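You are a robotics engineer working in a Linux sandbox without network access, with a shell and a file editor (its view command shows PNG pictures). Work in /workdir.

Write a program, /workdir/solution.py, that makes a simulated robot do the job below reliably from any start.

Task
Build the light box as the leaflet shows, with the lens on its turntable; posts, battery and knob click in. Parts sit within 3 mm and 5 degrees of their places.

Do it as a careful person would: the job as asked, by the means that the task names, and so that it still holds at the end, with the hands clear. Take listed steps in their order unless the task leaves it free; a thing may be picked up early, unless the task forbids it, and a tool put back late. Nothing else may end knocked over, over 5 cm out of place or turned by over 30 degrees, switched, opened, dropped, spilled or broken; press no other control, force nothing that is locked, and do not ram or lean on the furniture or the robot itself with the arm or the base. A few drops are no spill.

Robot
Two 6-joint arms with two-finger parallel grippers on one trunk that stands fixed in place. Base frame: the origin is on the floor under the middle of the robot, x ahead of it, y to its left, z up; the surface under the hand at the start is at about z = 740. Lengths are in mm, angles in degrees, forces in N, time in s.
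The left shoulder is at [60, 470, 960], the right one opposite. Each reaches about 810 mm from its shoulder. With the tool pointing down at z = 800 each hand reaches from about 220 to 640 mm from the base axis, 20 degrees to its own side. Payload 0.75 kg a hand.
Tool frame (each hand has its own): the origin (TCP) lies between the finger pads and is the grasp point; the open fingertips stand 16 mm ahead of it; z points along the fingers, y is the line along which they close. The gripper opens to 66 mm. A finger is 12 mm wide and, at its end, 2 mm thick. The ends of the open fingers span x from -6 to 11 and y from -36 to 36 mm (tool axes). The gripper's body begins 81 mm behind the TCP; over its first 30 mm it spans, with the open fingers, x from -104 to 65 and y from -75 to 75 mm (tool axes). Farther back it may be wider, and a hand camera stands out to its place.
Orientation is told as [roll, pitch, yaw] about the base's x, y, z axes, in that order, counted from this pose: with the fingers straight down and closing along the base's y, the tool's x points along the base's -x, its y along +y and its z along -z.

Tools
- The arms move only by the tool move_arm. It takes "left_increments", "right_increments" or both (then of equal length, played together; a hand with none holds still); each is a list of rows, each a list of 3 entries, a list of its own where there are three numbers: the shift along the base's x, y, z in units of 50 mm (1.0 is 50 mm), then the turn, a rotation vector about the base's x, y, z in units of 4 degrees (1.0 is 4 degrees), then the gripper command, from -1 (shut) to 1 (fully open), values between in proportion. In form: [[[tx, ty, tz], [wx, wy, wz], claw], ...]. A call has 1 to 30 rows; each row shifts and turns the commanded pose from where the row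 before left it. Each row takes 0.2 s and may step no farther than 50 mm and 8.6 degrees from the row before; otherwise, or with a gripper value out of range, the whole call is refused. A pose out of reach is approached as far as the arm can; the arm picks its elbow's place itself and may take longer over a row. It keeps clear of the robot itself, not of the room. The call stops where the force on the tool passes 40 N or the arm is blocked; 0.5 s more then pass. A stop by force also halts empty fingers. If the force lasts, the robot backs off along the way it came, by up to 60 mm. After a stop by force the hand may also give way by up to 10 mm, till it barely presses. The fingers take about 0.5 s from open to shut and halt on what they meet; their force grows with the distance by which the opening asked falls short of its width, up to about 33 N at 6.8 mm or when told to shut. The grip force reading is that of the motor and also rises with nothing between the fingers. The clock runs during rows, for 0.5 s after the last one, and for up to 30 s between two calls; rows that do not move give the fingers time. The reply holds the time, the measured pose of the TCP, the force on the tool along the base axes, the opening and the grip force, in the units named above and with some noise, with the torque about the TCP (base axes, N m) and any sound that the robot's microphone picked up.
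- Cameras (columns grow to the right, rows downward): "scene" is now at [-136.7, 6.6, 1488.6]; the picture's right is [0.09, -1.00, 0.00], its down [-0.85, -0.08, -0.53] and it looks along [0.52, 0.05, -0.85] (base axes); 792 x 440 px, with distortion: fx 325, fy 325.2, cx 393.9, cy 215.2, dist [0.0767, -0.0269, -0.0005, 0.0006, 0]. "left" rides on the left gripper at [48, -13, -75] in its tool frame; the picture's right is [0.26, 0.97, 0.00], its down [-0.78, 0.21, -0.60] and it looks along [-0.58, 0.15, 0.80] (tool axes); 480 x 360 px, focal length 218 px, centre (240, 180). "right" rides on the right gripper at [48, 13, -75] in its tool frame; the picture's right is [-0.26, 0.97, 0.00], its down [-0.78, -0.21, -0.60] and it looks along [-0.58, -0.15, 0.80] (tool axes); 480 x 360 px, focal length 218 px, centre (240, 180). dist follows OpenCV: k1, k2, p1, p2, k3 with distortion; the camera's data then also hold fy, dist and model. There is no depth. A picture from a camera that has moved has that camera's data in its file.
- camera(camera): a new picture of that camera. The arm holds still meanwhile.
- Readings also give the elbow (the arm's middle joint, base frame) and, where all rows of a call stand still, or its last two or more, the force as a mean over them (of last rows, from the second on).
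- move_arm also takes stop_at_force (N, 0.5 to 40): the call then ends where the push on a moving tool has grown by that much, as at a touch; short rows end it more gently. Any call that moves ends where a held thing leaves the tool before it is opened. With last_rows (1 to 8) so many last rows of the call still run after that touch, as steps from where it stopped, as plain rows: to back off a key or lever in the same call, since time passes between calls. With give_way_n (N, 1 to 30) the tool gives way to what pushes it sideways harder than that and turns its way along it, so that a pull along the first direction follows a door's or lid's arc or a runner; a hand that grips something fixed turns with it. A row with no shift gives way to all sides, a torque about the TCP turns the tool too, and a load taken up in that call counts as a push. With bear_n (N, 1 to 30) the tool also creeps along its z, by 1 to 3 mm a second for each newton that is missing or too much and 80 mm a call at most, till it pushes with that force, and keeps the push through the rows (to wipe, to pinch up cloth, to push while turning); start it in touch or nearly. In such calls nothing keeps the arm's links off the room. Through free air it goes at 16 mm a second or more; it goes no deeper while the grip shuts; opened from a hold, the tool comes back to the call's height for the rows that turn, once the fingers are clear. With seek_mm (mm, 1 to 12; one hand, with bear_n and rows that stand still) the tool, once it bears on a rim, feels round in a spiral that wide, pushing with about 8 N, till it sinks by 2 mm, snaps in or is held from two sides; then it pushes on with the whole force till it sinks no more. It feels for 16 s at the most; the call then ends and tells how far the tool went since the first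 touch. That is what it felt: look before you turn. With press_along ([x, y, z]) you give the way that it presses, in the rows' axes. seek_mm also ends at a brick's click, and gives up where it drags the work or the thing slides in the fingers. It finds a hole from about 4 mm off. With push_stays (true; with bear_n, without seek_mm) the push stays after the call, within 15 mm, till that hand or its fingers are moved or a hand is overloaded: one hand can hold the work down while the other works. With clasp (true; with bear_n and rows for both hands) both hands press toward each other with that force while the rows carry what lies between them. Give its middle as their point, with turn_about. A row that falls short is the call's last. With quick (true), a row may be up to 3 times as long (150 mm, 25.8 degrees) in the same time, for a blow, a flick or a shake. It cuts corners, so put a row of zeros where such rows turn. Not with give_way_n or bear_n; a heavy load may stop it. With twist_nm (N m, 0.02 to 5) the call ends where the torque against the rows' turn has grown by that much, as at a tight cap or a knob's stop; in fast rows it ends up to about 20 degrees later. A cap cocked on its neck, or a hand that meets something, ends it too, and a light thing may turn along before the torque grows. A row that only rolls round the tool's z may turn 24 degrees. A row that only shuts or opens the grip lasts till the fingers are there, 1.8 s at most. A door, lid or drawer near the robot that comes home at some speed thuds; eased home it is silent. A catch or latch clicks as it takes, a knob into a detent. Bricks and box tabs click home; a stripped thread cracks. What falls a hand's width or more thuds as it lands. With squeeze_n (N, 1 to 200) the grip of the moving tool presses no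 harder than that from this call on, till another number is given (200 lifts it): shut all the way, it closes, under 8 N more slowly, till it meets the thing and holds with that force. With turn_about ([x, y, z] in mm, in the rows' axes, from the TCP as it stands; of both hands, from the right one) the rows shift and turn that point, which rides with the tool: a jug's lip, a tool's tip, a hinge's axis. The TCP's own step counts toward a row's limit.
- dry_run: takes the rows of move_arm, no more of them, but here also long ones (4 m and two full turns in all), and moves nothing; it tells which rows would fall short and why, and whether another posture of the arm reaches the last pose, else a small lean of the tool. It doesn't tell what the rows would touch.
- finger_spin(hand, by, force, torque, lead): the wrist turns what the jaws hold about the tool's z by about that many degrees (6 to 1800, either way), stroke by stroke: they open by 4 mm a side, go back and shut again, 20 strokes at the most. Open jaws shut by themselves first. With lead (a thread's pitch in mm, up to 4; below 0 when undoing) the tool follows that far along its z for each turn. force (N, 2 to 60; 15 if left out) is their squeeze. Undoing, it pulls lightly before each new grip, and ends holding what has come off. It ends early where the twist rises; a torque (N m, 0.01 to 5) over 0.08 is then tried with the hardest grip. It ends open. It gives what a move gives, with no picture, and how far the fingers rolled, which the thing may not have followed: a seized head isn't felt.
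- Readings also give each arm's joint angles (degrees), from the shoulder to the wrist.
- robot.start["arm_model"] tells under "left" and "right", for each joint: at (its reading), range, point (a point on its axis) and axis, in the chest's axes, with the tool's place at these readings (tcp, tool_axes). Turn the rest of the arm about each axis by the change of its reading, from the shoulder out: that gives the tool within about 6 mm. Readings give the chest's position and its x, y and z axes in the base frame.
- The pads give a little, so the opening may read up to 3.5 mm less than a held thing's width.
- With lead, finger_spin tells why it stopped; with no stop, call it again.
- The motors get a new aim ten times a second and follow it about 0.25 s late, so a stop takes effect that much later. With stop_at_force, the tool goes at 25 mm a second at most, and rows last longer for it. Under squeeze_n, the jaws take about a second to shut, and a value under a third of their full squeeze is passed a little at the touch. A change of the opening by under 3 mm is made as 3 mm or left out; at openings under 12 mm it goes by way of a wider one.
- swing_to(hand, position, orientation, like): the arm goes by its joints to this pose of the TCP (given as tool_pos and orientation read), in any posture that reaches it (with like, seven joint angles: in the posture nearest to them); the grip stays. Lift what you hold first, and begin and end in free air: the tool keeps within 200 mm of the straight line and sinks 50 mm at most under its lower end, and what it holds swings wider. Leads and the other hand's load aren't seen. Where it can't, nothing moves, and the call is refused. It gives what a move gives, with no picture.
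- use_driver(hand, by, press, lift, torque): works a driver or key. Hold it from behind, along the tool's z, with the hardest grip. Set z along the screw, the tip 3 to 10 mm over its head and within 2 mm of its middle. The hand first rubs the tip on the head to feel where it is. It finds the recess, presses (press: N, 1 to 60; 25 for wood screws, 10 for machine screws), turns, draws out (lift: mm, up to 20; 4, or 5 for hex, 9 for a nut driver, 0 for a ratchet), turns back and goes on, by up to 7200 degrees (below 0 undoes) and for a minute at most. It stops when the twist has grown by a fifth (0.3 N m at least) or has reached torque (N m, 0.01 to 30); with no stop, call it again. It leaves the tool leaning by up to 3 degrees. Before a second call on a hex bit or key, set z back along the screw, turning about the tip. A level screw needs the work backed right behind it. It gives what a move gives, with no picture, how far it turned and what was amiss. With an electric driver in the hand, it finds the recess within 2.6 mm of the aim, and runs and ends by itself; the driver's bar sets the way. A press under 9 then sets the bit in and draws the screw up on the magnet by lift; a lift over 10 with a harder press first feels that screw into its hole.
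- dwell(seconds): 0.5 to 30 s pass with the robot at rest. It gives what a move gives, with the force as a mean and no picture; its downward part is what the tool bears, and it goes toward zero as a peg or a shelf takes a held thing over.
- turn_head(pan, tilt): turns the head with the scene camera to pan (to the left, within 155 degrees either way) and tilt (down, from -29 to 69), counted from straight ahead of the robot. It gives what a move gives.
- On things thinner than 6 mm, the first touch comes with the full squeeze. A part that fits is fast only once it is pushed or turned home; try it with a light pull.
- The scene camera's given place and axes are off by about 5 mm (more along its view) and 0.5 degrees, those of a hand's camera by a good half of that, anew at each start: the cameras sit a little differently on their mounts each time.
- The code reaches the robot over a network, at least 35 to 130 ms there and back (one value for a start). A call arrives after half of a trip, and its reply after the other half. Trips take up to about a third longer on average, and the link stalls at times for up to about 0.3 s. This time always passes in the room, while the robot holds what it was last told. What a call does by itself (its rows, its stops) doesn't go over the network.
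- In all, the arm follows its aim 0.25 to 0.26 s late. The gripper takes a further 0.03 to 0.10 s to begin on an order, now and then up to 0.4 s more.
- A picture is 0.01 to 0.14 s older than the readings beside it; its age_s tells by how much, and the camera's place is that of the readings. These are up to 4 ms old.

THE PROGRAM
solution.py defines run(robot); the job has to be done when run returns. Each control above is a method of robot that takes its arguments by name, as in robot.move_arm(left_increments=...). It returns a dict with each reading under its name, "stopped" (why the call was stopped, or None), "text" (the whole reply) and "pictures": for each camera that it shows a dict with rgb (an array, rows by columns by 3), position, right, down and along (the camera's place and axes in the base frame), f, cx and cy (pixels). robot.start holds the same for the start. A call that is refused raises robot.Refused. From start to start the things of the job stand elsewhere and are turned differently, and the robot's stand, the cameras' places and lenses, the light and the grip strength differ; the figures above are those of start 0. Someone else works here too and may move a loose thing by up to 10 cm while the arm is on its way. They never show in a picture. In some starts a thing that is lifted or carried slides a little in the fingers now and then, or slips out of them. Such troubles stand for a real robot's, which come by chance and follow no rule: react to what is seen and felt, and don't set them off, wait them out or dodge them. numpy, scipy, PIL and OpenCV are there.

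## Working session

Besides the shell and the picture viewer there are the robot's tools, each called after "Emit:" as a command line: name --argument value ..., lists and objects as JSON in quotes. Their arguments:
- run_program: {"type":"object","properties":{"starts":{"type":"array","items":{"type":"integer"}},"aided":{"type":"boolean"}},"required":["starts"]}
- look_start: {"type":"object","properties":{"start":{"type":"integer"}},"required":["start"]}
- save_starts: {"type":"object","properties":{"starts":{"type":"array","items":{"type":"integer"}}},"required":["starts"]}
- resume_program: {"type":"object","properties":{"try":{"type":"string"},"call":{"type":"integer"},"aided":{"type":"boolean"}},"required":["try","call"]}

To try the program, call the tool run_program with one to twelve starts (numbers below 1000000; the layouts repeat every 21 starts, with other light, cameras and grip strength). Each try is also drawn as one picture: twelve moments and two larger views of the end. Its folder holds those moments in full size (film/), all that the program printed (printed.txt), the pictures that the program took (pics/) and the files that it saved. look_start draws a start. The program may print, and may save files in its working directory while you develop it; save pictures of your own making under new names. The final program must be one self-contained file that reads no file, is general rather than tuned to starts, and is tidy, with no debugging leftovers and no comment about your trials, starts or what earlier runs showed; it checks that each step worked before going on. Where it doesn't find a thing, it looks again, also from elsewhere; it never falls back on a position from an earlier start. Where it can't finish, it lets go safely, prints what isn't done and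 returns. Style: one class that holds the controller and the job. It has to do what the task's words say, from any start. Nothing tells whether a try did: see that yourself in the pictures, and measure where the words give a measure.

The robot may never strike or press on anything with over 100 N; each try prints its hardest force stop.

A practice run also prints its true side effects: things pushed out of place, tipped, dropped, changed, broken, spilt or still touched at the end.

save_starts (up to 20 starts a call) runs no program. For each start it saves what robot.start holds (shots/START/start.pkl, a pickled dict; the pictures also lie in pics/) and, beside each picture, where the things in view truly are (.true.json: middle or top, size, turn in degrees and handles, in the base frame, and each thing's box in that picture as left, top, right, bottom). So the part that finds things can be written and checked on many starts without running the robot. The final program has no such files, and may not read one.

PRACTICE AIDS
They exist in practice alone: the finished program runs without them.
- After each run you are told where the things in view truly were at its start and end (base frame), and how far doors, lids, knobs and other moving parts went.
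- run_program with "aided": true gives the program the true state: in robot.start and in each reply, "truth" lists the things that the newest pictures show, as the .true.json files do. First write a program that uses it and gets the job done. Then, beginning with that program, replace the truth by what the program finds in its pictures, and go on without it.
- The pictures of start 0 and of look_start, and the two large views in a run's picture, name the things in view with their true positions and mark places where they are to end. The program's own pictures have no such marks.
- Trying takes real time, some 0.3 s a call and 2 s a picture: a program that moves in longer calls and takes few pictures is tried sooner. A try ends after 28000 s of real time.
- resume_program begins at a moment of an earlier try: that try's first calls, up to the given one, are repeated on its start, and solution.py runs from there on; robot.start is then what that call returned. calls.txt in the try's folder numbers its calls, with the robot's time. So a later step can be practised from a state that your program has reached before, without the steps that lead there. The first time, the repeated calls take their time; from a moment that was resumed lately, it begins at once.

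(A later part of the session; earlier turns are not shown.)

```bash
cd /workdir; cat src/4_belief.py
```

```text
# ---------------------------------------------------------------- the job

DRIFT = [0.7, 0.7, 0.7, 0.15, 0.15, 0.15]  # what an arm's error changes by from posture to posture
SLIDE = np.array([1.5, 0.4, 1.5, 0.4, 1.5, 0.4])  # how a part may shift between the pads
KNOCK = np.array([6, 6, 0.01, 0.01, 0.01, 2])  # how a thing may shift on its support
FIXED = [0.01] * 6


def strain(q, leeway=0):
    """Cost of postures; infinite beyond the joints' limits."""
    over = np.stack([(42 - q[..., 2]) / 10, (30 - q[..., 4]) / 8, (q[..., 4] - 105) / 8,
                     (np.abs(q[..., 3]) - 120) / 25, (np.abs(q[..., 5]) - 135) / 20], -1)
    allowed = ((q > LOWEST_JOINTS - leeway) & (q < HIGHEST_JOINTS + leeway)).all(-1)
    return np.where(allowed, (np.maximum(over, 0)**2).sum(-1), np.inf)


def cheapest(costs, surcharge, chunk=48, patience=30):
    """Index and total of the least cost, working out the dear surcharge only where it can matter."""
    order = np.argsort(costs)[:np.isfinite(costs).sum()]
    best, least = None, np.inf
    for at in range(0, min(len(order), chunk * patience), chunk):
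        some = order[at:at + chunk]
        if costs[some[0]] + 0.3 >= least:
            break
        totals = costs[some] + surcharge(some)
        if totals.min() < least:
            best, least = some[totals.argmin()], totals.min()
    return best, least


def best_of(plans):
    return min((plan for plan in plans if plan), key=lambda plan: plan.cost, default=None)


def apart(a, a_radii, b, b_radii):
    """The least gap between two sets of balls."""
    squares = dot(a, a)[..., :, None] + dot(b, b)[..., None, :] - 2 * a @ np.swapaxes(b, -1, -2)
    return (np.sqrt(np.maximum(squares, 0)) - a_radii[:, None] - b_radii).min((-1, -2))


def opening(width):
    return np.minimum(width + 16, WIDEST)


class LightBoxBuilder:
    """Sees, plans and moves. A step that goes wrong raises RuntimeError and is tried again."""

    def __init__(self, robot):
        self.robot = robot
        self.random = np.random.default_rng(0)
        self.nodes, self.cov = [], np.zeros((0, 0))
        self.arms = [self.new_arm("left", -1), self.new_arm("right", 1)]
        self.neck = self.new_node("neck", None, frame(), FIXED)
        self.head = self.new_node("scene", self.neck, frame(), [5, 5, 8, 0.6, 0.6, 0.6])
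        self.deck = self.new_node("deck", None, frame(), FIXED, edges=DECK_EDGES, solids=DECK_SOLIDS)
        self.table = None
        self.parts = []
        self.clicked = False
        for sort, T in RACKED:
            self.new_part(sort, T, [1, 0.7, 0.7, 0.7, 0.7, 2 if sort is POST else 0.5]).sure = True
        self.take_readings(robot.start)
        for arm in self.arms:
            self.rest(arm)

    # ------------------------------------------------------------ what is where

    def new_node(self, name, parent, T, spread, **more):
        """A frame that hangs on another one and takes six numbers of the filter's state."""
        at = len(self.cov)
        node = Record(name=name, parent=parent, T=T, at=slice(at, at + 6), arm=None, solids=None, tint=np.zeros(3), fast=False)
        vars(node).update(more)
        self.cov = np.pad(self.cov, (0, 6))
        self.nodes.append(node)
        self.doubt(node, spread)
        return node

    def new_arm(self, name, side):
        arm = Record(name=name, side=side, offset=np.zeros(6), claw=1.0, load=None, width=0.0, hand=hand_balls(side))
        arm.hand[:, 3] += np.where(arm.hand[:, 4] == 0, 4, 1.2 - arm.hand[:, 2] / 40)
        arm.joints = self.new_node("joints", None, frame(), [1, 1, 1, 2.5, 2.5, 4], arm=arm)
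        arm.flange = self.new_node("flange", arm.joints, frame(), [1.5, 1.5, 1.5, 0.3, 0.3, 0.3])
        arm.tool = self.new_node("fingers", arm.flange, frame(), DRIFT, edges=finger_edges(WIDEST), fast=True)
        arm.camera = self.new_node(name, arm.tool, camera_mount(side), [2.5, 2.5, 2.5, 0.3, 0.3, 0.3])
        return arm

    def new_part(self, sort, T, spread):
        part = self.new_node(sort.name, self.deck, T, spread, kind=sort, edges=sort.edges, solids=sort.solids,
                             tint=sort.tint, place=None, sure=False)
        self.parts.append(part)
        return part

    def other(self, arm):
        return self.arms[arm is self.arms[0]]

    def posture(self, arm):
        return arm.read + arm.offset

    def world(self, node):
        if node.arm:
            return links(node.arm.side, self.posture(node.arm))[-1]
        return node.T if node.parent is None else self.world(node.parent) @ node.T

    def doubt(self, node, spread, about=frame(), anew=False):
        """Widens, or sets anew, the uncertainty of a node, by spreads along the axes of `about`."""
        if anew:
            self.cov[node.at], self.cov[:, node.at] = 0, 0
        carry = adjoint(about)
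        self.cov[node.at, node.at] += carry @ np.diag(np.square(spread)) @ carry.T

    def hang(self, part, parent, spread, about):
        """Makes a part ride with another frame; `about` is given in the base frame."""
        T = self.world(part)
        part.parent, part.T = parent, inv(self.world(parent)) @ T
        self.doubt(part, spread, inv(T) @ about, anew=True)

    def influence(self, node, into):
        """How the filter's state moves a node, as a step of the frame `into`."""
        A = np.zeros((6, len(self.cov)))
        while node is not None:
            if node.arm:
                A[:, node.at] = joint_steps(node.arm.side, self.posture(node.arm), into)
            else:
                A[:, node.at] = adjoint(inv(into) @ self.world(node))
            node = node.parent
        return A

    def uncertainty(self, part):
        """How far a part's feet may lie, on the level, from where they are thought to be over the deck."""
        spreads = []
        for foot in frame(put(self.world(part), part.kind.feet)):
            A = (self.influence(part, foot) - self.influence(self.deck, foot))[:2]
            spreads.append(np.linalg.eigvalsh(A @ self.cov @ A.T)[-1])
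        return np.sqrt(max(spreads))

    def correct(self, change):
        for node in self.nodes:
            if node.arm:
                node.arm.offset = node.arm.offset + change[node.at]
            else:
                node.T = node.T @ twist(change[node.at])

    def take_readings(self, reply):
        for arm in self.arms:
            axes = Rotation.from_euler("xyz", reply[arm.name + "_orientation"], degrees=True).as_matrix()
            arm.read = joints_for(arm.side, frame(reply[arm.name + "_tool_pos"], axes) @ pointing(0, 0))
            arm.gap = reply[arm.name + "_finger_gap"]

    # ------------------------------------------------------------ seeing

    def take_picture(self, arm=None):
        """A view through a hand's camera, or through the head's."""
        camera = arm.camera if arm else self.head
        picture = self.robot.camera(camera=camera.name)["pictures"][camera.name]
        axes = np.array([picture["right"], picture["down"], picture["along"]]).T
        T = frame(picture["position"], Rotation.from_matrix(axes).as_matrix())
        view = Record(camera=camera, arm=arm, image=cv2.GaussianBlur(picture["rgb"].astype(np.float32), (0, 0), 0.6),
                      focal=np.array([picture["f"], picture.get("fy", picture["f"])]), dist=picture.get("dist"),
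                      centre=np.array([picture["cx"], picture["cy"]]) - 0.5)
        view.free = np.pad(np.ones(np.subtract(view.image.shape[:2], 12), np.float32), 6)
        if arm:
            arm.read = joints_for(arm.side, T @ inv(camera_mount(arm.side)))
        else:
            self.neck.T = T
        return view

    def look(self, arm=None, *bodies):
        """Takes a picture and fits the deck and some bodies to it. Gives the view with each body's share of edges met."""
        view = self.take_picture(arm)
        if arm:
            self.mask_fingers(view)
        self.doubt(self.deck, [0.15, 0.15, 0.001, 0.001, 0.001, 0.03])
        view.met = [self.fit(view, body) for body in (self.deck,) + bodies][1:]
        return view

    def mask_fingers(self, view):
        fingers = np.ones_like(view.free)
        for way in (-1, 1):
            corners = (np.vstack([FINGER, FINGER_ROOT]) + [0, view.arm.gap / 2, 0]) * [1, way, 1]
            blank_out(fingers, project(view, put(inv(view.camera.T), corners)))
        view.free *= cv2.erode(fingers, np.ones((7, 7)))

    def blockers(self, but=None):
        """Balls of the arms that may stand in a line of sight."""
        sets = [self.balls(arm, self.posture(arm), arm.gap) for arm in self.arms if arm is not but]
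        return np.vstack([np.c_[centres, radii] for centres, radii in sets])

    def edges_in_view(self, view, body, T):
        edges = body.edges[facing(inv(T)[:3, 3], body.edges)[0]]
        points = put(T, edges[:, :3])
        edges = edges[(points[:, 2] > 15) & (sample(view.free, project(view, points)) > 0.99)]
        if body.solids is not None:
            eye = self.world(view.camera)
            room = self.room(body, (eye @ T, body.solids))
            edges = edges[~hidden(eye[:3, 3], put(eye @ T, edges[:, :3]), room, self.blockers(view.arm))]
        return edges

    def match(self, view, body, T, cov):
        """The step, within cov, that lays a body at T on its edges in a view, and how many of them it meets."""
        edges = self.edges_in_view(view, body, T)
        if len(edges) >= 12:
            step = search_edges(view, T, edges, body.tint, cov, self.random)
            edges = self.edges_in_view(view, body, T @ twist(step))
        if len(edges) >= 12:
            step, after, met = fit_edges(view, T, edges, body.tint, cov, step)
            if step @ np.linalg.solve(cov, step) < 45:
                return Record(step=step, cov=after, met=met, count=met * len(edges))
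        return Record(met=0.0, count=0)

    def mishap(self, body):
        """The covariance of a shift that a body may have suffered unnoticed."""
        if body.parent is None or body.parent is self.deck:
            carry = adjoint(frame(axes=body.T[:3, :3].T)) * KNOCK
        else:
            carry = adjoint(inv(body.T) @ frame(PAD)) * SLIDE * 5
        return carry @ carry.T

    def fit(self, view, body, least=0.45):
        """Corrects the state by a body's edges in a view, if enough of them are met. Gives their share, or 0."""
        def seen():
            return inv(self.world(view.camera)) @ self.world(body)

        T, there = seen(), self.world(body)
        A = self.influence(body, there) - self.influence(view.camera, there)
        cov = A @ self.cov @ A.T + 1e-6 * np.eye(6)
        match = self.match(view, body, T, cov)
        if match.met < 0.88 and not body.fast:
            mishap = self.mishap(body)
            bold = self.match(view, body, T, cov + mishap)
            if bold.met > max(match.met + 0.1, 0.6) and bold.count > max(match.count + 4, 25):
                self.cov[body.at, body.at] += mishap
                match, cov = bold, cov + mishap
        if match.met < least:
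            return 0.0
        gain = np.linalg.solve(cov, A @ self.cov).T
        for _ in range(3):
            self.correct(gain @ untwist(inv(seen()) @ T @ twist(match.step)))
        self.cov -= gain @ (cov - match.cov) @ gain.T
        self.cov = (self.cov + self.cov.T) / 2
        return match.met

    def turn_battery(self, view, part):
        """Tells the battery's ends apart by the seam near its foot, and its faces by the white label."""
        def marks_seen(T):
            to_camera = inv(self.world(view.camera)) @ self.world(part.parent) @ T
            way = np.sign(inv(to_camera)[1, 3])
            points = grid(np.arange(4, 60, 0.5), [13 * way], np.arange(-20, 21, 2))[:, ::-1]
            face = np.log(sample(view.image.sum(2), project(view, put(to_camera, points))) + 30).reshape(-1, 21)
            rows = np.median(face, 1)
            seam = max(min(rows[k - 4], rows[k + 4]) - rows[k] for k in range(17, 28))
            return seam + 0.1 * ((np.percentile(face, 97) - np.median(face) > 0.3) == (way < 0))

        middle = frame(part.kind.middle)
        turns = middle @ each(spin(Y, [0, 90, 180, 270]), spin(Z, [0, 180])) @ inv(middle)
        turn = max(turns, key=lambda turn: marks_seen(part.T @ turn))
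        part.T, carry = part.T @ turn, adjoint(inv(turn))
        self.cov[part.at] = carry @ self.cov[part.at]
        self.cov[:, part.at] = self.cov[:, part.at] @ carry.T

    def unexplained(self, view):
        """The pixels on which neither the robot nor a known raised thing lies."""
        mask, back = view.free.copy(), inv(self.world(view.camera))
        placed = [(self.world(part), part.solids) for part in self.parts]
        for T, solids in placed + [(self.world(self.deck), DECK_SOLIDS[2:] * [1, 1, 0, 1, 1, 0, 1] + [0, 0, -8, 0, 0, 12, 0])]:
            for solid in solids:
                points = put(back @ T, skin([solid + [0, 0, 0, 2, 2, 1, 0]], max(solid[3:6]) / 2))
                if points[:, 2].min() > 10:
                    blank_out(mask, project(view, points))
        balls = self.blockers(view.arm)
        points = put(back, balls[:, :3])
        for pixel, depth, radius in zip(project(view, points), points[:, 2], balls[:, 3]):
            if depth > radius and norm(pixel) < 3000:
                cv2.circle(mask, pixel.round().astype(int), int(view.focal[0] * (radius + 8) / depth) + 1, 0, -1)
        return mask

    def detect(self, view, sort, spots):
        """The resting pose, at one of some spots of the deck's frame, that best covers a patch of a part's colour."""
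        to_camera = inv(self.world(view.camera)) @ self.world(self.deck)
        spots = np.c_[spots, ground(spots)]
        view.span = int(np.clip(90 * view.focal[0] / np.median(norm(put(to_camera, spots))), 5, 200))
        mask = self.unexplained(view)
        layers = np.dstack([likeness(view, sort.colour) * mask, mask])
        best, most = None, 0.0
        for rest in sort.rests:
            body = put(rest, skin(sort.solids[:1] - [0, 0, 0, 1.5, 1.5, 1.5, 0], 5))
            middle = body.mean(0)
            floor = put(rest, skin(sort.solids))[:, 2].min()
            rest, body = shift(-middle[0], -middle[1], -floor) @ rest, body - [middle[0], middle[1], floor]
            inside = body[self.random.permutation(len(body))[:48]]
            half, round_ = np.abs(body[:, :2]).max(0) + 9, sort.solids[0, 6] > 0 and abs(rest[2, 2]) > 0.9
            around = circle(half[0], 0) if round_ else rim(-half[0], half[0], -half[1], half[1], 0, step=half.sum() / 10)
            around = around[:, :3] + [0, 0, body[:, 2].mean()]
            lit = sample(layers, project(view, put(to_camera, spots + [0, 0, body[:, 2].mean()])))[:, 0]
            near = spots[np.argsort(-lit)[:min(2500, (lit > 0.15).sum())]]
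            for yaw in [0] if round_ else np.arange(0, 180, 300 / half.max()):
                poses = frame(near) @ spin(Z, yaw)
                within, without = (sample(layers, project(view, put(to_camera @ poses, points))).mean(1)
                                   for points in (inside, around))
                merit = within[:, 0] / np.maximum(within[:, 1], 0.7) - without[:, 0] / np.maximum(without[:, 1], 0.3)
                if len(near) and merit.max() > most:
                    best, most = poses[merit.argmax()] @ rest, merit.max()
        return best, most
```

```bash
cd /workdir; cat src/5_planning.py
```

```text
    # ------------------------------------------------------------ planning

    def room(self, but=None, *more):
        placed = [(self.world(body), body.solids) for body in self.parts + [self.deck] if body is not but]
        leaflet = [] if self.table is None else [(self.table @ LEAFLET[0], LEAFLET[1])]
        return arrange(placed + leaflet + [(frame(), SURROUNDINGS), *more])

    def solve(self, arm, T):
        return joints_for(arm.side, T @ inv(arm.flange.T @ arm.tool.T))

    def tool_at(self, arm, q):
        return links(arm.side, q)[-1] @ arm.flange.T @ arm.tool.T

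    def hand_at(self, arm, T, gap):
        return put(T, arm.hand[:, :3] + (np.asarray(gap)[..., None] / 2 * arm.hand[:, 4])[..., None] * Y)

    def balls(self, arm, q, gap):
        """Centres and radii of the balls that fill hand and arm."""
        _, shoulder, elbow, _, wrist, flange = links(arm.side, q)
        shoulder, elbow, wrist = (T[..., None, :3, 3] for T in (shoulder, elbow, wrist))
        fore = wrist + (elbow - wrist) * np.linspace(0.15, 1, 6)[:, None]
        upper = elbow + (shoulder - elbow) * np.array([[0.2], [0.4]])
        hand = self.hand_at(arm, flange @ arm.flange.T @ arm.tool.T, gap)
        return np.concatenate([hand, fore, upper], -2), np.r_[arm.hand[:, 3], [42] * 5, [52] * 3]

    def clearance(self, arm, q, gap, room, load=None, others=None):
        """The least gap between an arm, with a load, and the room or other balls."""
        centres, radii = self.balls(arm, q, gap)
        if load is not None:
            carried = put(self.tool_at(arm, q) @ load.T, load.kind.balls[:, :3])
            centres, radii = np.concatenate([centres, carried], -2), np.r_[radii, load.kind.balls[:, 3]]
        gaps = (distance(centres, room) - radii).min(-1)
        return gaps if others is None else np.minimum(gaps, apart(centres, radii, others[:, :3], others[:, 3]) - 10)

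    def route(self, arm, goal, margin):
        """Joint postures that lead to a goal clear of everything, or None."""
        room, others = self.room(arm.load), self.blockers(arm)
        ends = np.array([self.posture(arm), goal])
        spare = self.clearance(arm, ends, arm.gap, room, arm.load, others) - 1.5

        def excess(q):
            needed = np.minimum(margin, (spare + 0.1 * norm((q[:, None] - ends) * LEVERS)).min(1))
            return self.clearance(arm, q, arm.gap, room, arm.load, others) - needed

        def linked(a, b):
            between = np.linspace(a, b, 3 + int(norm((b - a) * LEVERS) / 12))
            return (excess(between[2::5]) >= 0).all() and (excess(between) >= 0).all()

        if spare[1] < -4:
            return None
        if linked(*ends):
            return ends
        vias = self.detours(arm, ends)
        vias = np.vstack([ends, vias[excess(vias) > 0][:260]])
        lengths = norm((vias[:, None] - vias) * LEVERS)
        tight = 25 / (np.clip(excess(vias), 0, 80) + 8)
        weights, tested = lengths * (1 + lengths / 500) * (1 + tight + tight[:, None]) + 30, set()
        for _ in range(200):
            onward = dijkstra(weights, indices=1, return_predecessors=True)[1]
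            if onward[0] < 0:
                return None
            path = [0]
            while path[-1] != 1:
                path.append(onward[path[-1]])
            blocked = [(a, b) for a, b in zip(path, path[1:]) if (a, b) not in tested and not linked(vias[a], vias[b])]
            tested.update(zip(path, path[1:]))
            for a, b in blocked:
                weights[a, b] = weights[b, a] = 0
            if not blocked:
                kept = [0]
                while kept[-1] < len(path) - 1:
                    kept.append(next(k for k in range(len(path) - 1, kept[-1], -1)
                                     if k == kept[-1] + 1 or linked(vias[path[kept[-1]]], vias[path[k]])))
                return vias[path][kept]
        return None

    def detours(self, arm, ends):
        """Postures worth passing between two others: drawn back and up from either, or raised from the way between."""
        count = 200
        scale = self.random.uniform(0.05, 1, (count, 1))**1.5
        up, back = 260 * scale.T * self.random.uniform(0, 1, (2, count))**2
        tools = shift(z=up) @ self.tool_at(arm, ends)[np.arange(count) % 2] @ shift(z=-back)
        drawn = self.solve(arm, tools @ twist(self.random.normal(size=(count, 6)) * scale * [25, 25, 25, 12, 12, 12]))
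        between = ends[0] + np.clip(self.random.uniform(-0.2, 1.2, (count, 1)), 0, 1) * (ends[1] - ends[0])
        raised = between + 1.3 * scale * (self.random.normal(size=(count, 6)) * [12, 14, 14, 16, 16, 12] + [0, -20, 0, 0, 0, 0])
        vias = self.random.permutation(np.vstack([drawn, raised]))
        return vias[np.isfinite(strain(vias))]

    def reach_cost(self, arm, tools, rise, leeway=0):
        """Strain of gripping or letting go at tool frames, with the way in along the fingers and the way up."""
        q = self.solve(arm, np.stack([tools, tools @ shift(z=-STAND_OFF), shift(z=rise) @ tools]))
        return np.where(np.abs(q - q[0]).max((0, -1)) < 50, strain(q, leeway).max(0), np.inf)

    def crowding(self, arm, tools, widths, rise, room, leeway=0):
        """Cost of how near the same moves come to other things."""
        stops = [(tools @ shift(z=-back), opening(widths)) for back in (0, 12, 28, STAND_OFF)]
        stops += [(shift(z=up) @ tools, widths) for up in (rise / 2, rise)]
        gaps, alive = np.full(len(tools), 30.0), np.arange(len(tools))
        for T, gap in stops:
            gaps[alive] = np.minimum(gaps[alive], leeway + self.clearance(arm, self.solve(arm, T[alive]), gap[alive], room))
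            alive = np.flatnonzero(gaps > 0)
        return np.where(gaps > 0, 5 / (np.abs(gaps) + 1.5), np.inf)

    def access(self, arm, sort, T, grips, widths, rise, room, leeway=0):
        """For each grip on a part at T, the least cost among the part's like turns and the tool frame for it."""
        tools = each(T @ sort.turns, grips).reshape(len(sort.turns), len(grips), 4, 4)
        costs = self.reach_cost(arm, tools, rise, leeway)
        costs += norm(self.solve(arm, tools)[..., 3::2]) / 150
        open_ = np.isfinite(costs)
        costs[open_] += self.crowding(arm, tools[open_], np.broadcast_to(widths, costs.shape)[open_], rise, room, leeway)
        return costs.min(0), tools[costs.argmin(0), np.arange(len(grips))]

    def final_grips(self, part, place):
        """For each arm, the cost of building the part in with each grip."""
        sort, room = part.kind, self.room(part)
        goal = self.world(self.deck) @ place
        return [sort.costs + self.access(arm, sort, goal, sort.grips, sort.widths, sort.entry + 14, room)[0]
                for arm in self.arms]

    def plan_set_down(self, arm, part, grip, width, finals):
        """Where to put a part down so that a hand can take it with a final grip, or else with any."""
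        sort, room, deck = part.kind, self.room(part), self.world(self.deck)
        spots = np.vstack([grid([-72, -36, 0, 36, 72], [-72, -36, 0, 36, 72]), grid([-115, -70], [-200, -260, -320])])
        lying = each(spin(Z, np.arange(0, 360, 15)), np.array([
            shift(z=-put(rest, skin(sort.solids))[:, 2].min()) @ shift(*-put(rest, [sort.middle])[0, :2]) @ rest
            for rest in sort.rests]))
        poses = deck @ each(frame(np.c_[spots, ground(spots)]), lying)
        above = distance(put(shift(z=40) @ poses, sort.balls[:, :3]), room)
        beside = distance(put(shift(z=14) @ poses, sort.balls[:, :3]), room)
        costs = self.reach_cost(arm, poses @ grip, 30)
        open_ = np.flatnonzero(np.isfinite(costs) & ((np.minimum(above, beside) - sort.balls[:, 3]).min(1) > 9))
        costs = costs[open_] + self.crowding(arm, poses[open_] @ grip, np.full(len(open_), width), 30, room)
        keep = np.argsort(costs + self.random.uniform(0, 1, len(costs)))[:min(3600 // len(sort.turns), np.isfinite(costs).sum())]
        poses, costs = poses[open_][keep], costs[keep]
        plans = [Record(cost=cost + 25, pose=pose, taker=None) for cost, pose in zip(costs[:1], poses)]
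        from_above = (sort.rests[0] @ sort.grips)[:, 2, 2] < -0.25
        for taker, final in zip(self.arms, np.where(from_above, finals, np.inf)):
            good = np.argsort(final)[:min(24, np.isfinite(final).sum())]
            grips = each(sort.turns[::1 + len(sort.turns) // 13], sort.grips[good])
            if len(grips) and len(poses):
                which = np.resize(good, len(grips))
                tools = each(poses, grips)
                totals = (costs[:, None] + final[which]).ravel() + self.reach_cost(taker, tools, sort.rise)
                widths = np.resize(sort.widths[which], len(tools))
                best, cost = cheapest(totals, lambda k: self.crowding(taker, tools[k], widths[k], sort.rise, room))
                if best is not None:
                    plans.append(Record(cost=cost, pose=poses[best // len(grips)], taker=None))
        return best_of(plans)

    def plan_hand_over(self, arm, part, grip, width, finals):
        """How to hold a part out so that the other hand can take it with a final grip."""
        sort, taker, room = part.kind, self.other(arm), self.room(part)
        final = finals[taker is self.arms[1]]
        good = np.argsort(final)[:min(60, np.isfinite(final).sum())]
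        grips = each(sort.turns[::1 + len(sort.turns) // 13], sort.grips[good])
        which, radii = np.resize(good, len(grips)), arm.hand[:, 3]
        gaps = np.full(len(grips), 30.0)
        for leaving, coming in ((0, 0), (25, 0), (0, 25)):
            giving = self.hand_at(arm, grip @ shift(z=-leaving), opening(width))
            taking = self.hand_at(taker, grips @ shift(z=-coming), opening(sort.widths[which]))
            gaps = np.minimum(gaps, apart(taking, radii, giving, radii))
        grips, which, gaps = grips[gaps > 4], which[gaps > 4], gaps[gaps > 4]
        if not len(grips):
            return None
        turns = pointing(*grid(np.arange(-120, 121, 20), np.arange(0, 106, 15), [-90, -45, 0, 45, 90, 180]).T)
        poses = turns @ inv(frame(axes=grip[:3, :3])) @ frame(-sort.middle)
        poses = each(frame(grid([330, 410], [-140, -70, 0, 70, 140], [1030, 1080])), poses)
        costs = self.reach_cost(arm, poses @ grip, 0) + 1.5 * (1 - poses[:, 2, 2]) + (poses[:, 2, 3] - 900) / 150
        keep = np.argsort(costs + self.random.uniform(0, 1.5, len(costs)))[:min(400, np.isfinite(costs).sum())]
        poses, tools = poses[keep], each(poses[keep], grips)
        totals = (costs[keep, None] + final[which] + 15 / gaps).ravel() + self.reach_cost(taker, tools, 0)
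        load = Record(T=inv(grip), kind=sort)

        def crowded(k):
            giving, taking = self.solve(arm, poses[k // len(grips)] @ grip), self.solve(taker, tools[k] @ shift(z=-20))
            gap = np.minimum(self.clearance(arm, giving, WIDEST, room, load), self.clearance(taker, taking, WIDEST, room))
            (a, a_radii), (b, b_radii) = self.balls(arm, giving, width), self.balls(taker, taking, width)
            return np.where((gap > 25) & (apart(a[:, -12:], a_radii[-12:], b, b_radii) > 20)
                            & (apart(a, a_radii, b[:, -12:], b_radii[-12:]) > 20), 0, np.inf)

        best, cost = cheapest(totals, crowded)
        if best is None:
            return None
        return Record(cost=cost, pose=poses[best // len(grips)], taker=taker, grip=grips[best % len(grips)],
                      width=sort.widths[which[best % len(grips)]])

    def plan_change(self, arm, part, grip, width, finals):
        """The best way from a grip to a final one."""
        plans = [self.plan_set_down(arm, part, grip, width, finals)] if part.kind.set_down else []
        if not any(plan and plan.cost < 25 for plan in plans):
            plans.append(self.plan_hand_over(arm, part, grip, width, finals))
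        return best_of(plans)

    def plan_pick(self, part, finals, direct_only=False):
        """The arm and grip with which to take up a resting part."""
        sort, room, T = part.kind, self.room(part), self.world(part)
        costs, tools = (np.concatenate(column) for column in zip(*[
            self.access(arm, sort, T, sort.grips, sort.widths, sort.rise, room) for arm in self.arms]))

        def pick(k, cost):
            return Record(cost=cost, part=part, arm=self.arms[k // len(sort.grips)], grip=inv(T) @ tools[k],
                          width=sort.widths[k % len(sort.grips)])

        direct = costs + np.concatenate(finals)
        plans = [pick(direct.argmin(), direct.min())] if np.isfinite(direct.min()) else []
        if direct.min() > 9 and not direct_only:
            costs = costs + np.tile(sort.costs, 2)
            for k in np.argsort(costs + self.random.uniform(0, 2, len(costs)))[:min(30, np.isfinite(costs).sum())]:
                plan = pick(k, costs[k] + 3)
                change = self.plan_change(plan.arm, part, plan.grip, plan.width, finals)
                if change:
                    plan.cost += change.cost
                    plans.append(plan)
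                if sum(plan.cost < 25 for plan in plans) > 3 or len(plans) > 7:
                    break
        return best_of(plans)

    def plan_fetch(self, sort, place):
        parts = self.loose(sort)
        parts = [part for part in parts if norm((part.T - place)[:2, 3]) < 25] or parts
        finals = self.final_grips(parts[0], place)
        plan = best_of(self.plan_pick(part, finals, direct_only=True) for part in parts)
        return plan if plan and plan.cost < 9 else best_of([plan] + [self.plan_pick(part, finals) for part in parts[:2]])

    def plan_board(self, steps):
        """Where the deck should stand for the parts of some steps to be had and built in."""
        deck, plans = self.deck.T, []
        aside = [(part, self.world(part)) for part in self.parts if self.on_table(part)]

        def suppose(T):
            self.deck.T = T
            for part, there in aside:
                part.T = inv(T) @ there

        x, y = deck[:2, 3]
        for goal in [(min(x, HANDY_DECK), y), (min(x, NEAREST_DECK + 25), y), (NEAREST_DECK, y),
                     (NEAREST_DECK, min(y + 40, LEFTMOST_DECK)), (NEAREST_DECK, min(y + 90, LEFTMOST_DECK))]:
            if any(plan.cost < 9 * len(steps) for plan in plans):
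                break
            suppose(frame(np.r_[goal, deck[2, 3]], deck[:3, :3]))
            fetches = [self.plan_fetch(sort, place) for sort, place in steps]
            plans.append(Record(goal=np.array(goal), cost=2 * len(plans) + sum(fetch.cost if fetch else 100 for fetch in fetches)))
        suppose(deck)
        return best_of(plans).goal

    def plan_stroke(self, tools, costs, width, way, room):
        """The arm and the one of some tool frames with which to start along a way."""
        plans = []
        for arm in self.arms:
            totals = costs + self.reach_cost(arm, tools, 20) + self.reach_cost(arm, frame(way) @ tools, 20)
            totals += norm(self.solve(arm, tools)[..., 3::2]) / 150
            best, cost = cheapest(totals, lambda k: self.crowding(arm, tools[k], np.full(len(k), width), 20, room))
            plans += [] if best is None else [Record(cost=cost, arm=arm, tool=tools[best])]
        return best_of(plans)

    def plan_touch(self, point, gap, way, wish):
        """How to bring the fingertips to a point and on along a way, the fingers pointing about as wished."""
        choices = grid(np.arange(-90, 91, 15), np.arange(0, 46, 7.5), [-90, -45, 0, 45, 90])
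        tools = frame(point) @ pointing(*choices.T) @ frame(-TIP)
        plan = self.plan_stroke(tools, 10 * norm(tools[:, :3, 2] - wish)**2, gap, way, self.room())
        if plan is None:
            raise RuntimeError("no hand can push there")
        return plan

    def viewpoint(self, arm, points, others=None, unlike=(), nearest=130, margin=20):
        """A posture from which an arm's camera sees points well, if possible from another side than before."""
        middle = points.mean(0)
        ray = camera_mount(arm.side)[:3, :3] @ unit([0, -0.2, 1])
        aimed = frame(axes=Rotation.align_vectors([Z], [ray])[0].as_matrix())
        choices = grid(np.array([1, 1.3, 1.7, 2.3, 3.1]) * nearest, np.arange(-150, 151, 15), [15, 30, 45, 60, 72],
                       [-90, -60, -30, 0, 30, 60, 90, 180])
        looks = pointing(*choices[:, 1:].T)
        tools = frame(middle) @ looks @ shift(z=-choices[:, 0]) @ aimed @ frame(-arm.camera.T[:3, 3])
        q = self.solve(arm, tools)
        costs = 0.3 * strain(q) + 3 * np.log(choices[:, 0]) + ((choices[:, 2] - 45) / 35)**2
        costs += norm((q - self.posture(arm)) * LEVERS) / 900
        for direction in unlike:
            costs += 3 * np.maximum(looks[:, :3, 2] @ direction, 0)**8
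        room, others = self.room(), self.blockers(arm) if others is None else others
        view = Record(arm=Record(gap=WIDEST), camera=arm.camera, dist=None, focal=218, centre=(240, 180),
                      free=np.pad(np.ones((330, 450), np.float32), 15))
        self.mask_fingers(view)

        def unseen(k):
            clear = self.clearance(arm, q[k], WIDEST, room, None, others) > margin
            eyes, shares = tools[k[clear]] @ arm.camera.T, np.zeros(len(k))
            shown = sample(view.free, project(view, put(inv(eyes), points))) > 0.99
            shares[clear] = (shown & ~hidden(eyes[:, None, :3, 3], points, room, others)).mean(1)
            return np.where(shares > 0, -4 * np.log(shares + 0.01), np.inf)

        best, cost = cheapest(costs, unseen, 128, 40)
        return None if best is None else Record(arm=arm, q=q[best], cost=cost, along=unit(middle - put(tools[best], [arm.camera.T[:3, 3]])[0]))
```

```bash
cd /workdir; cat src/6_moving.py
```

```text
    # ------------------------------------------------------------ moving

    def send(self, arm, orders):
        """Plays joint orders as rows. Gives the reason for a stop, if any."""
        q = [arm.order]
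        for order in orders:
            q += list(np.linspace(q[-1], order, 2 + int(strides(arm.side, np.array([q[-1], order]))[0] / 0.9))[1:])
        for at in range(0, len(q) - 1, 30):
            some = np.array(q[at:at + 31])
            poses = links(arm.side, some - sag(some))[-1]
            shifts, turns = np.diff(poses[:, :3, 3], axis=0), untwist(poses[1:] @ inv(poses[:-1]))[:, 3:]
            rows = [[(by / 50).tolist(), (turn / 4).tolist(), arm.claw] for by, turn in zip(shifts, turns)]
            reply = self.robot.move_arm(**{arm.name + "_increments": rows})
            before, arm.order = arm.read, some[-1]
            self.take_readings(reply)
            self.wander(arm, norm((arm.read - before) * LEVERS))
            self.clicked |= any(word in str(reply.get("heard")) for word in ("snap", "click"))
            if reply["stopped"]:
                self.rest(arm)
                return reply["stopped"]
        return None

    def rest(self, arm):
        """Takes the posture that the arm has come to as the one that it was told."""
        arm.aim, arm.order = arm.read.copy(), arm.read.copy()

    def wander(self, arm, way):
        """The farther a hand goes, the less its present error tells about the next."""
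        kept = np.exp(-(way / 250)**1.5)
        arm.tool.T = twist(kept * untwist(arm.tool.T))
        self.cov[arm.tool.at] *= kept
        self.cov[:, arm.tool.at] *= kept
        self.doubt(arm.tool, np.sqrt(1 - kept**2) * np.array(DRIFT))

    def give(self, arm, q, force):
        """How far the joints yield while the fingers exert a force."""
        pad = frame(put(self.tool_at(arm, q), [PAD])[0])
        return force @ joint_steps(arm.side, q, pad)[:3] / RAD / 1000 / STIFFNESS

    def follow(self, arm, postures, trust=1.0, force=None):
        """Moves through postures, leading each joint by its slack. `trust` is the share of the miss at the end
        that is laid to the arm's own errors and not to chance or to a touch."""
        aims = np.vstack([arm.aim, paced(arm.side, np.vstack([arm.aim, postures - arm.offset]))])
        steps, lead, orders = np.diff(aims, axis=0), np.clip(arm.order - arm.aim, -slack(arm.aim), slack(arm.aim)), []
        for aim, step in zip(aims, np.vstack([steps[:1], steps])):
            lead = np.where(np.abs(step * LEVERS) > 0.08, np.sign(step) * slack(aim), lead)
            orders.append(aim + lead + (0 if force is None else self.give(arm, aim + arm.offset, force)))
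        arm.aim = aims[-1]
        stopped = self.send(arm, np.array(orders + orders[-1:]))
        if stopped:
            raise RuntimeError(f"the {arm.name} arm was stopped: {stopped}")
        miss = trust * (arm.read - arm.aim)
        arm.aim, arm.order = arm.aim + miss, arm.order + miss

    def aimed(self, arm):
        return self.tool_at(arm, arm.aim + arm.offset)

    def straight(self, arm, T):
        """Postures on the straight line from where the tool is aimed to T."""
        start = self.aimed(arm)
        step = untwist(inv(start) @ T)
        q = self.solve(arm, start @ twist(np.linspace(0, 1, 2 + int(norm(step) / 10))[1:, None] * step))
        if not np.isfinite(strain(q, 4)).all() or np.abs(q[-1] - arm.aim).max() > 90:
            raise RuntimeError(f"the {arm.name} arm can't go straight there")
        return q

    def slide(self, arm, T, trust=1.0):
        """Goes straight to T. Gives by how much the tool fell short, in the base frame."""
        self.follow(arm, self.straight(arm, T), trust)
        return T[:3, 3] - self.world(arm.tool)[:3, 3]

    def creep(self, arm, T, heading, points, trust):
        """Goes on toward T without turning shoulder or elbow back, which would make them jump.
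        The wrist rather leans a little to keep points of the tool on their lines."""
        here, goal = arm.aim + arm.offset, self.straight(arm, T)[-1]
        J = joint_steps(arm.side, goal, frame(put(T, points).mean(0)))
        onward = np.linalg.solve(J, np.r_[heading, 0, 0, 0]) * [0, 1, 1, 0, 0, 0]
        J = np.vstack([J[:3] - 0.7 * np.outer(heading, heading) @ J[:3], 1.5 * J[3:]])
        bounds = np.where(onward > 0, here, -np.inf), np.where(onward < 0, here, np.inf)
        self.follow(arm, lsq_linear(J, J @ goal, bounds, "bvls").x[None], trust)

    def settle(self, arm, T, heading, points, within):
        """Creeps up to T along a heading, again till points of the tool lie within a distance of their lines."""
        for _ in range(4):
            self.creep(arm, T, heading, points, 0.6)
            if norm(np.cross(put(self.world(arm.tool), points) - put(T, points), heading)).max() < within:
                return

    def bear_down(self, arm, T, force):
        """Pushes straight down, the tool being at T. Gives the reason for a stop, if any."""
        q = self.solve(arm, T)
        give = self.give(arm, q, -force * Z)
        stopped = self.send(arm, [q - arm.offset + give + np.clip(12 * give, -slack(q), slack(q))] * 3)
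        arm.aim = arm.read
        return stopped

    def ease(self, arm):
        """Stops pushing and stays."""
        self.send(arm, arm.read[None])
        self.rest(arm)

    def set_gap(self, arm, gap):
        claw = float(2 * gap / WIDEST - 1)
        if claw != arm.claw:
            arm.claw = claw
            self.send(arm, arm.order[None])

    def way_to(self, arm, goal, margins):
        """A route with the widest margin that can be had; the other arm makes way where it must."""
        other = self.other(arm)
        for margin in margins:
            path = self.route(arm, goal, margin)
            if path is None and other.load is None and not self.parked(other):
                aside = self.route(other, PARKED, margin)
                if aside is not None:
                    self.follow(other, aside[1:])
                    path = self.route(arm, goal, margin)
            if path is not None:
                break
        return path

    def travel(self, arm, goal):
        path = self.way_to(arm, goal, (22, 14, 8, 4))
        if path is None:
            raise RuntimeError(f"no free way for the {arm.name} arm")
        self.follow(arm, path[1:])

    def parked(self, arm):
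        return np.abs(self.posture(arm) - PARKED).max() < 5

    def park(self, *arms):
        for arm in sorted(arms, key=lambda arm: -self.world(arm.tool)[2, 3]):
            if not self.parked(arm):
                self.travel(arm, PARKED)

    def sweep(self, arm, tools):
        """The balls of an arm at tool frames that it is about to go to."""
        centres, radii = self.balls(arm, self.solve(arm, np.array(tools)), WIDEST)
        return np.c_[centres.reshape(-1, 3), np.tile(radii, len(tools))]

    def make_way(self, arm, tools):
        other = self.other(arm)
        if self.clearance(other, self.posture(other), other.gap, self.room(), None, self.sweep(arm, tools)) < 8:
            self.park(other)
```

```bash
cd /workdir; sed -n 1,280p src/7_job.py
```

```text
    # ------------------------------------------------------------ finding

    def survey(self):
        """Finds the deck and the parts, and learns the errors of arms and cameras."""
        for arm in self.arms:
            self.follow(arm, PARKED[None])
        self.find_deck()
        self.table = self.deck.T
        self.take_stock()
        for arm in self.arms:
            self.park(self.other(arm))
            self.calibrate(arm)

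    def find_deck(self):
        """Finds the bright square of the deck with the head, wherever it stands."""
        poses = each(frame(grid(np.arange(320, 660, 6), np.arange(-300, 240, 6), [DECK_HEIGHT])), spin(Z, np.arange(-9, 10, 3)))
        border = rim(-110, 110, -110, 110, 0, step=30)
        before, cov = self.deck.T, self.cov.copy()
        for pan, tilt in ((0, 45), (10, 52), (-10, 40)):
            self.robot.turn_head(pan=pan, tilt=tilt)
            view = self.take_picture()
            brightness = cv2.GaussianBlur(view.image.mean(2), (0, 0), 1)
            inside, outside = (sample(brightness, project(view, put(inv(self.world(self.head)) @ poses, border[:, :3] + by * border[:, 9:12])))
                               for by in (-7, 7))
            self.deck.T = poses[(np.clip(inside - outside, -20, 14) + inside / 25).mean(1).argmax()]
            self.doubt(self.deck, [8, 8, 1.5, 0.05, 0.05, 2], anew=True)
            if self.fit(view, self.deck, 0.6):
                return
        self.deck.T, self.cov = before, cov
        raise RuntimeError("the deck is not to be seen")

    def calibrate(self, arm):
        """Looks at the deck and the fingers from several sides."""
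        sides, good = [], 0
        for nearest in (230, 200, 170, 170, 200, 230):
            spot = self.viewpoint(arm, put(self.deck.T, DECK_EDGES[::6, :3] + Z), unlike=sides, nearest=nearest, margin=50)
            self.travel(arm, spot.q)
            sides.append(spot.along)
            view = self.take_picture(arm)
            self.fit(view, arm.tool)
            self.mask_fingers(view)
            good += self.fit(view, self.deck, 0.6) > 0
            if good == 3:
                return
        raise RuntimeError(f"the {arm.name} camera doesn't see the deck")

    def loose(self, sort):
        return [part for part in self.parts if part.kind is sort and part.place is None]

    def built(self, place):
        return next((part for part in self.parts if part.place is place), None)

    def on_table(self, part):
        """Whether a part lies beside the work board, wholly or in part."""
        return part.parent is self.deck and (ground(put(part.T, part.kind.balls[:, :3])) == TABLE_TOP).any()

    def forget(self, part):
        self.parts = [other for other in self.parts if other is not part]

    def spot(self, view, sort, spots=WORK_AREA):
        """Adds a part of a sort where a view shows one."""
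        T, merit = self.detect(view, sort, spots) if sort.colour else (None, 0)
        if merit < 0.3:
            return None
        T, uneven = settled(sort, T)
        part = self.new_part(sort, T, FIXED)
        self.doubt_rest(part, 4, 8, uneven)
        return part

    def doubt_rest(self, part, far, turn, uneven):
        tilt = 7 if uneven else 0.3
        about = inv(part.T) @ frame(put(part.T, [part.kind.middle])[0])
        lean = tilt * min(1, 40 / part.solids[0, 3:5].max())
        self.doubt(part, [far, far, 3 if uneven else 0.4, lean, lean, turn if len(part.kind.turns) < 9 else 0.1], about, anew=True)

    def take_stock(self):
        """Looks over the whole table with the head."""
        self.park(*[arm for arm in self.arms if arm.load is None])
        view = self.look()
        for sort in (LENS, BAR, BATTERY, KNOB, RAIL, TURNTABLE):
            for _ in range(sum(other is sort for other, _ in STEPS) - sum(part.kind is sort for part in self.parts)):
                self.spot(view, sort)

    def inspect(self, points, *bodies, arms=None, sides=None, **wishes):
        """Has a free hand look at points from the best place for it, unlike the sides seen so far. Gives the view, if any."""
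        sides = [] if sides is None else sides
        for _ in range(3):
            spot = best_of(self.viewpoint(arm, points, unlike=sides, **wishes) for arm in arms or self.arms if arm.load is None)
            if spot is None:
                return None
            sides.append(spot.along)
            if (path := self.way_to(spot.arm, spot.q, (22, 14))) is not None:
                self.follow(spot.arm, path[1:])
                self.set_gap(spot.arm, WIDEST)
                return self.look(spot.arm, *bodies)
        return None

    def outline(self, part):
        points = skin(part.solids[:1] + [0, 0, 0, 1.5, 1.5, 0, 0], 12)
        points = put(self.world(part), points[self.random.permutation(len(points))[:60]])
        return points[distance(points, self.room(part)) > -2] + 1.5 * Z

    def search(self, sort):
        """Looks for a missing part with the head, then from near by."""
        self.take_stock()
        for x, y in SEARCH_PLACES:
            if self.loose(sort):
                return
            patch = grid(x + np.arange(-60, 61, 30), y + np.arange(-60, 61, 30), [0])
            patch[:, 2] = ground(patch) + 10
            if view := self.inspect(put(self.deck.T, patch), nearest=170):
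                self.spot(view, sort, WORK_AREA[norm(WORK_AREA - [x, y]) < 220])
        if not self.loose(sort):
            raise RuntimeError(f"the {sort.name} is not to be found")

    def examine(self, part):
        """Measures a loose part from near by, from up to three sides, or gives it up as lost."""
        sort, sides = part.kind, []
        for _ in range(3):
            view = self.inspect(self.outline(part), sides=sides, nearest=110 + part.solids[0, 3:6].max() / 2)
            if view is None:
                break
            if sort.colour:
                was = put(part.T, [sort.middle])[0, :2]
                self.forget(part)
                part = (self.spot(view, sort, was + grid(*[np.arange(-24, 25, 1.5)] * 2))
                        or self.spot(view, sort, was + grid(*[np.arange(-120, 121, 3)] * 2)))
                if part is None:
                    return
            if self.fit(view, part):
                if sort is BATTERY:
                    self.turn_battery(view, part)
                part.sure = bool(self.fit(view, part))
            if part.sure:
                return
        self.forget(part)

    def find(self, sort):
        """Makes sure of the loose parts of a sort."""
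        for _ in range(3):
            if not self.loose(sort):
                self.search(sort)
            for part in self.loose(sort):
                if not part.sure:
                    self.examine(part)
            if self.loose(sort) and all(part.sure for part in self.loose(sort)):
                return
        raise RuntimeError(f"the {sort.name} can't be made out")

    # ------------------------------------------------------------ handling

    def holds(self, arm):
        return arm.gap > max(arm.width - 4.5, 0.6)

    def close_on(self, arm, part, grip, width):
        """Closes a hand on a resting or held part."""
        def tool(back):
            return self.world(part) @ grip @ shift(z=-back)

        if part.parent is self.deck:
            self.make_way(arm, [tool(0), tool(STAND_OFF), shift(z=part.kind.rise) @ tool(0)])
        self.set_gap(arm, opening(width))
        self.travel(arm, self.solve(arm, tool(STAND_OFF)))
        part.sure = False
        if not self.look(arm, part).met[0] and part.parent is self.deck and part.place is None:
            raise RuntimeError(f"the {part.name} is not where it was")
        heading = tool(0)[:3, 2]
        self.slide(arm, tool(32), 0.8)
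        self.settle(arm, tool(24), heading, [PAD], (opening(width) - width) / 4)
        if self.slide(arm, tool(0), trust=0) @ heading > 4:
            self.slide(arm, tool(STAND_OFF), trust=0)
            raise RuntimeError(f"the fingers met something on their way to the {part.name}")
        arm.width = width
        self.set_gap(arm, 0)
        if not self.holds(arm) or arm.gap > width + 2:
            self.let_go(arm)
            raise RuntimeError(f"the fingers did not close on the {part.name}")
        part.sure = True

    def grasp(self, arm, part, grip, width):
        self.close_on(arm, part, grip, width)
        about = self.world(arm.tool) @ frame(PAD)
        seat = untwist(inv(about) @ self.world(part) @ grip @ frame(PAD)) * [1, 0, 1, 0, 1, 0]
        part.parent, part.T = arm.tool, frame(PAD) @ twist(seat) @ frame(-PAD) @ inv(grip)
        self.hang(part, arm.tool, [1.2, 0.3, 1.2, 0.6, 2, 0.6], about)
        arm.load = part

    def let_go(self, arm):
        """Opens a hand and draws it back along its fingers."""
        self.ease(arm)
        self.set_gap(arm, opening(arm.width))
        arm.load = None
        self.slide(arm, self.aimed(arm) @ shift(z=-STAND_OFF))

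    def put_down(self, arm, spread):
        part = arm.load
        self.hang(part, self.deck, spread, frame(self.world(part)[:3, 3]))
        self.let_go(arm)

    def check_load(self, arm, *watchers):
        """Measures how the load sits in the fingers."""
        part = arm.load
        if not self.holds(arm):
            raise RuntimeError(f"the {part.name} has slipped out")
        self.doubt(part, SLIDE, inv(part.T) @ frame(PAD))
        for watcher in watchers or [arm]:
            self.look(watcher, part)

    def pick(self, plan):
        arm, part = plan.arm, plan.part
        part.origin = part.T
        self.grasp(arm, part, plan.grip, plan.width)
        self.slide(arm, shift(z=part.kind.rise) @ self.aimed(arm))
        self.check_load(arm)

    def hand_over(self, arm, plan):
        part = arm.load
        self.travel(arm, self.solve(arm, plan.pose @ inv(part.T)))
        self.check_load(arm)
        self.grasp(plan.taker, part, plan.grip, plan.width)
        self.let_go(arm)
        self.check_load(plan.taker)

    def set_down(self, arm, pose):
        def tool(height):
            return shift(z=height) @ pose @ inv(part.T)

        part = arm.load
        self.make_way(arm, [tool(30), tool(0), tool(0) @ shift(z=-STAND_OFF)])
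        self.travel(arm, self.solve(arm, tool(max(30, part.kind.rise))))
        self.check_load(arm)
        self.slide(arm, tool(8))
        self.slide(arm, tool(-1.5), trust=0)
        self.put_down(arm, [2, 2, 1, 2, 2, 3])
        part.sure = bool(self.look(arm, part).met[0])

    # ------------------------------------------------------------ the work board

    def move_board(self, goal):
        """Slides the loose work board over the table till the deck's middle is at a goal."""
        for _ in range(4):
            way = np.r_[goal - self.deck.T[:2, 3], 0]
            if norm(way) < 15:
                return
            framed = any(part.kind is POST and part.place is not None for part in self.parts)
            if framed and way[0] < 12:
                return
            before = self.deck.T
            (self.push_board if framed else self.draw_board)(way)
            for part in self.parts:
                if part.place is None and part.kind.colour:
                    part.sure = False
                    if self.on_table(part):
                        self.forget(part)
            self.take_stock()
            if norm((self.deck.T - before)[:2, 3]) < 3:
                break
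        raise RuntimeError("the work board does not slide")

    def shove(self, arm, way, force, free=0):
        """Goes along a way with a force. The board goes along once the hand has gone the free part of it."""
        start = self.world(arm.tool)
        try:
            self.follow(arm, self.straight(arm, frame(way + free * unit(way)) @ self.aimed(arm)), 0, force)
        finally:
            gone = (self.world(arm.tool) - start)[:3, 3] * [1, 1, 0]
            self.deck.T = frame(max(norm(gone) - free, 0) * unit(gone)) @ self.deck.T
            self.doubt(self.deck, [3, 3, 0.1, 0.02, 0.02, 1.5])

    def draw_board(self, way):
        """Moves the board by the turntable, which sits on its pin."""
        part = self.built(STEPS[0][1])
        tools = each(self.world(part) @ TURNTABLE.turns, TURNTABLE.grips)
        plan = self.plan_stroke(tools, np.resize(TURNTABLE.costs, len(tools)), 58, way, self.room(part))
        if plan is None:
            raise RuntimeError("no hand can draw the work board")
        self.make_way(plan.arm, [plan.tool, frame(way) @ plan.tool])
        self.close_on(plan.arm, part, inv(self.world(part)) @ plan.tool, 58)
        try:
            self.shove(plan.arm, way, 8 * unit(way) - 7 * Z, 1)
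```

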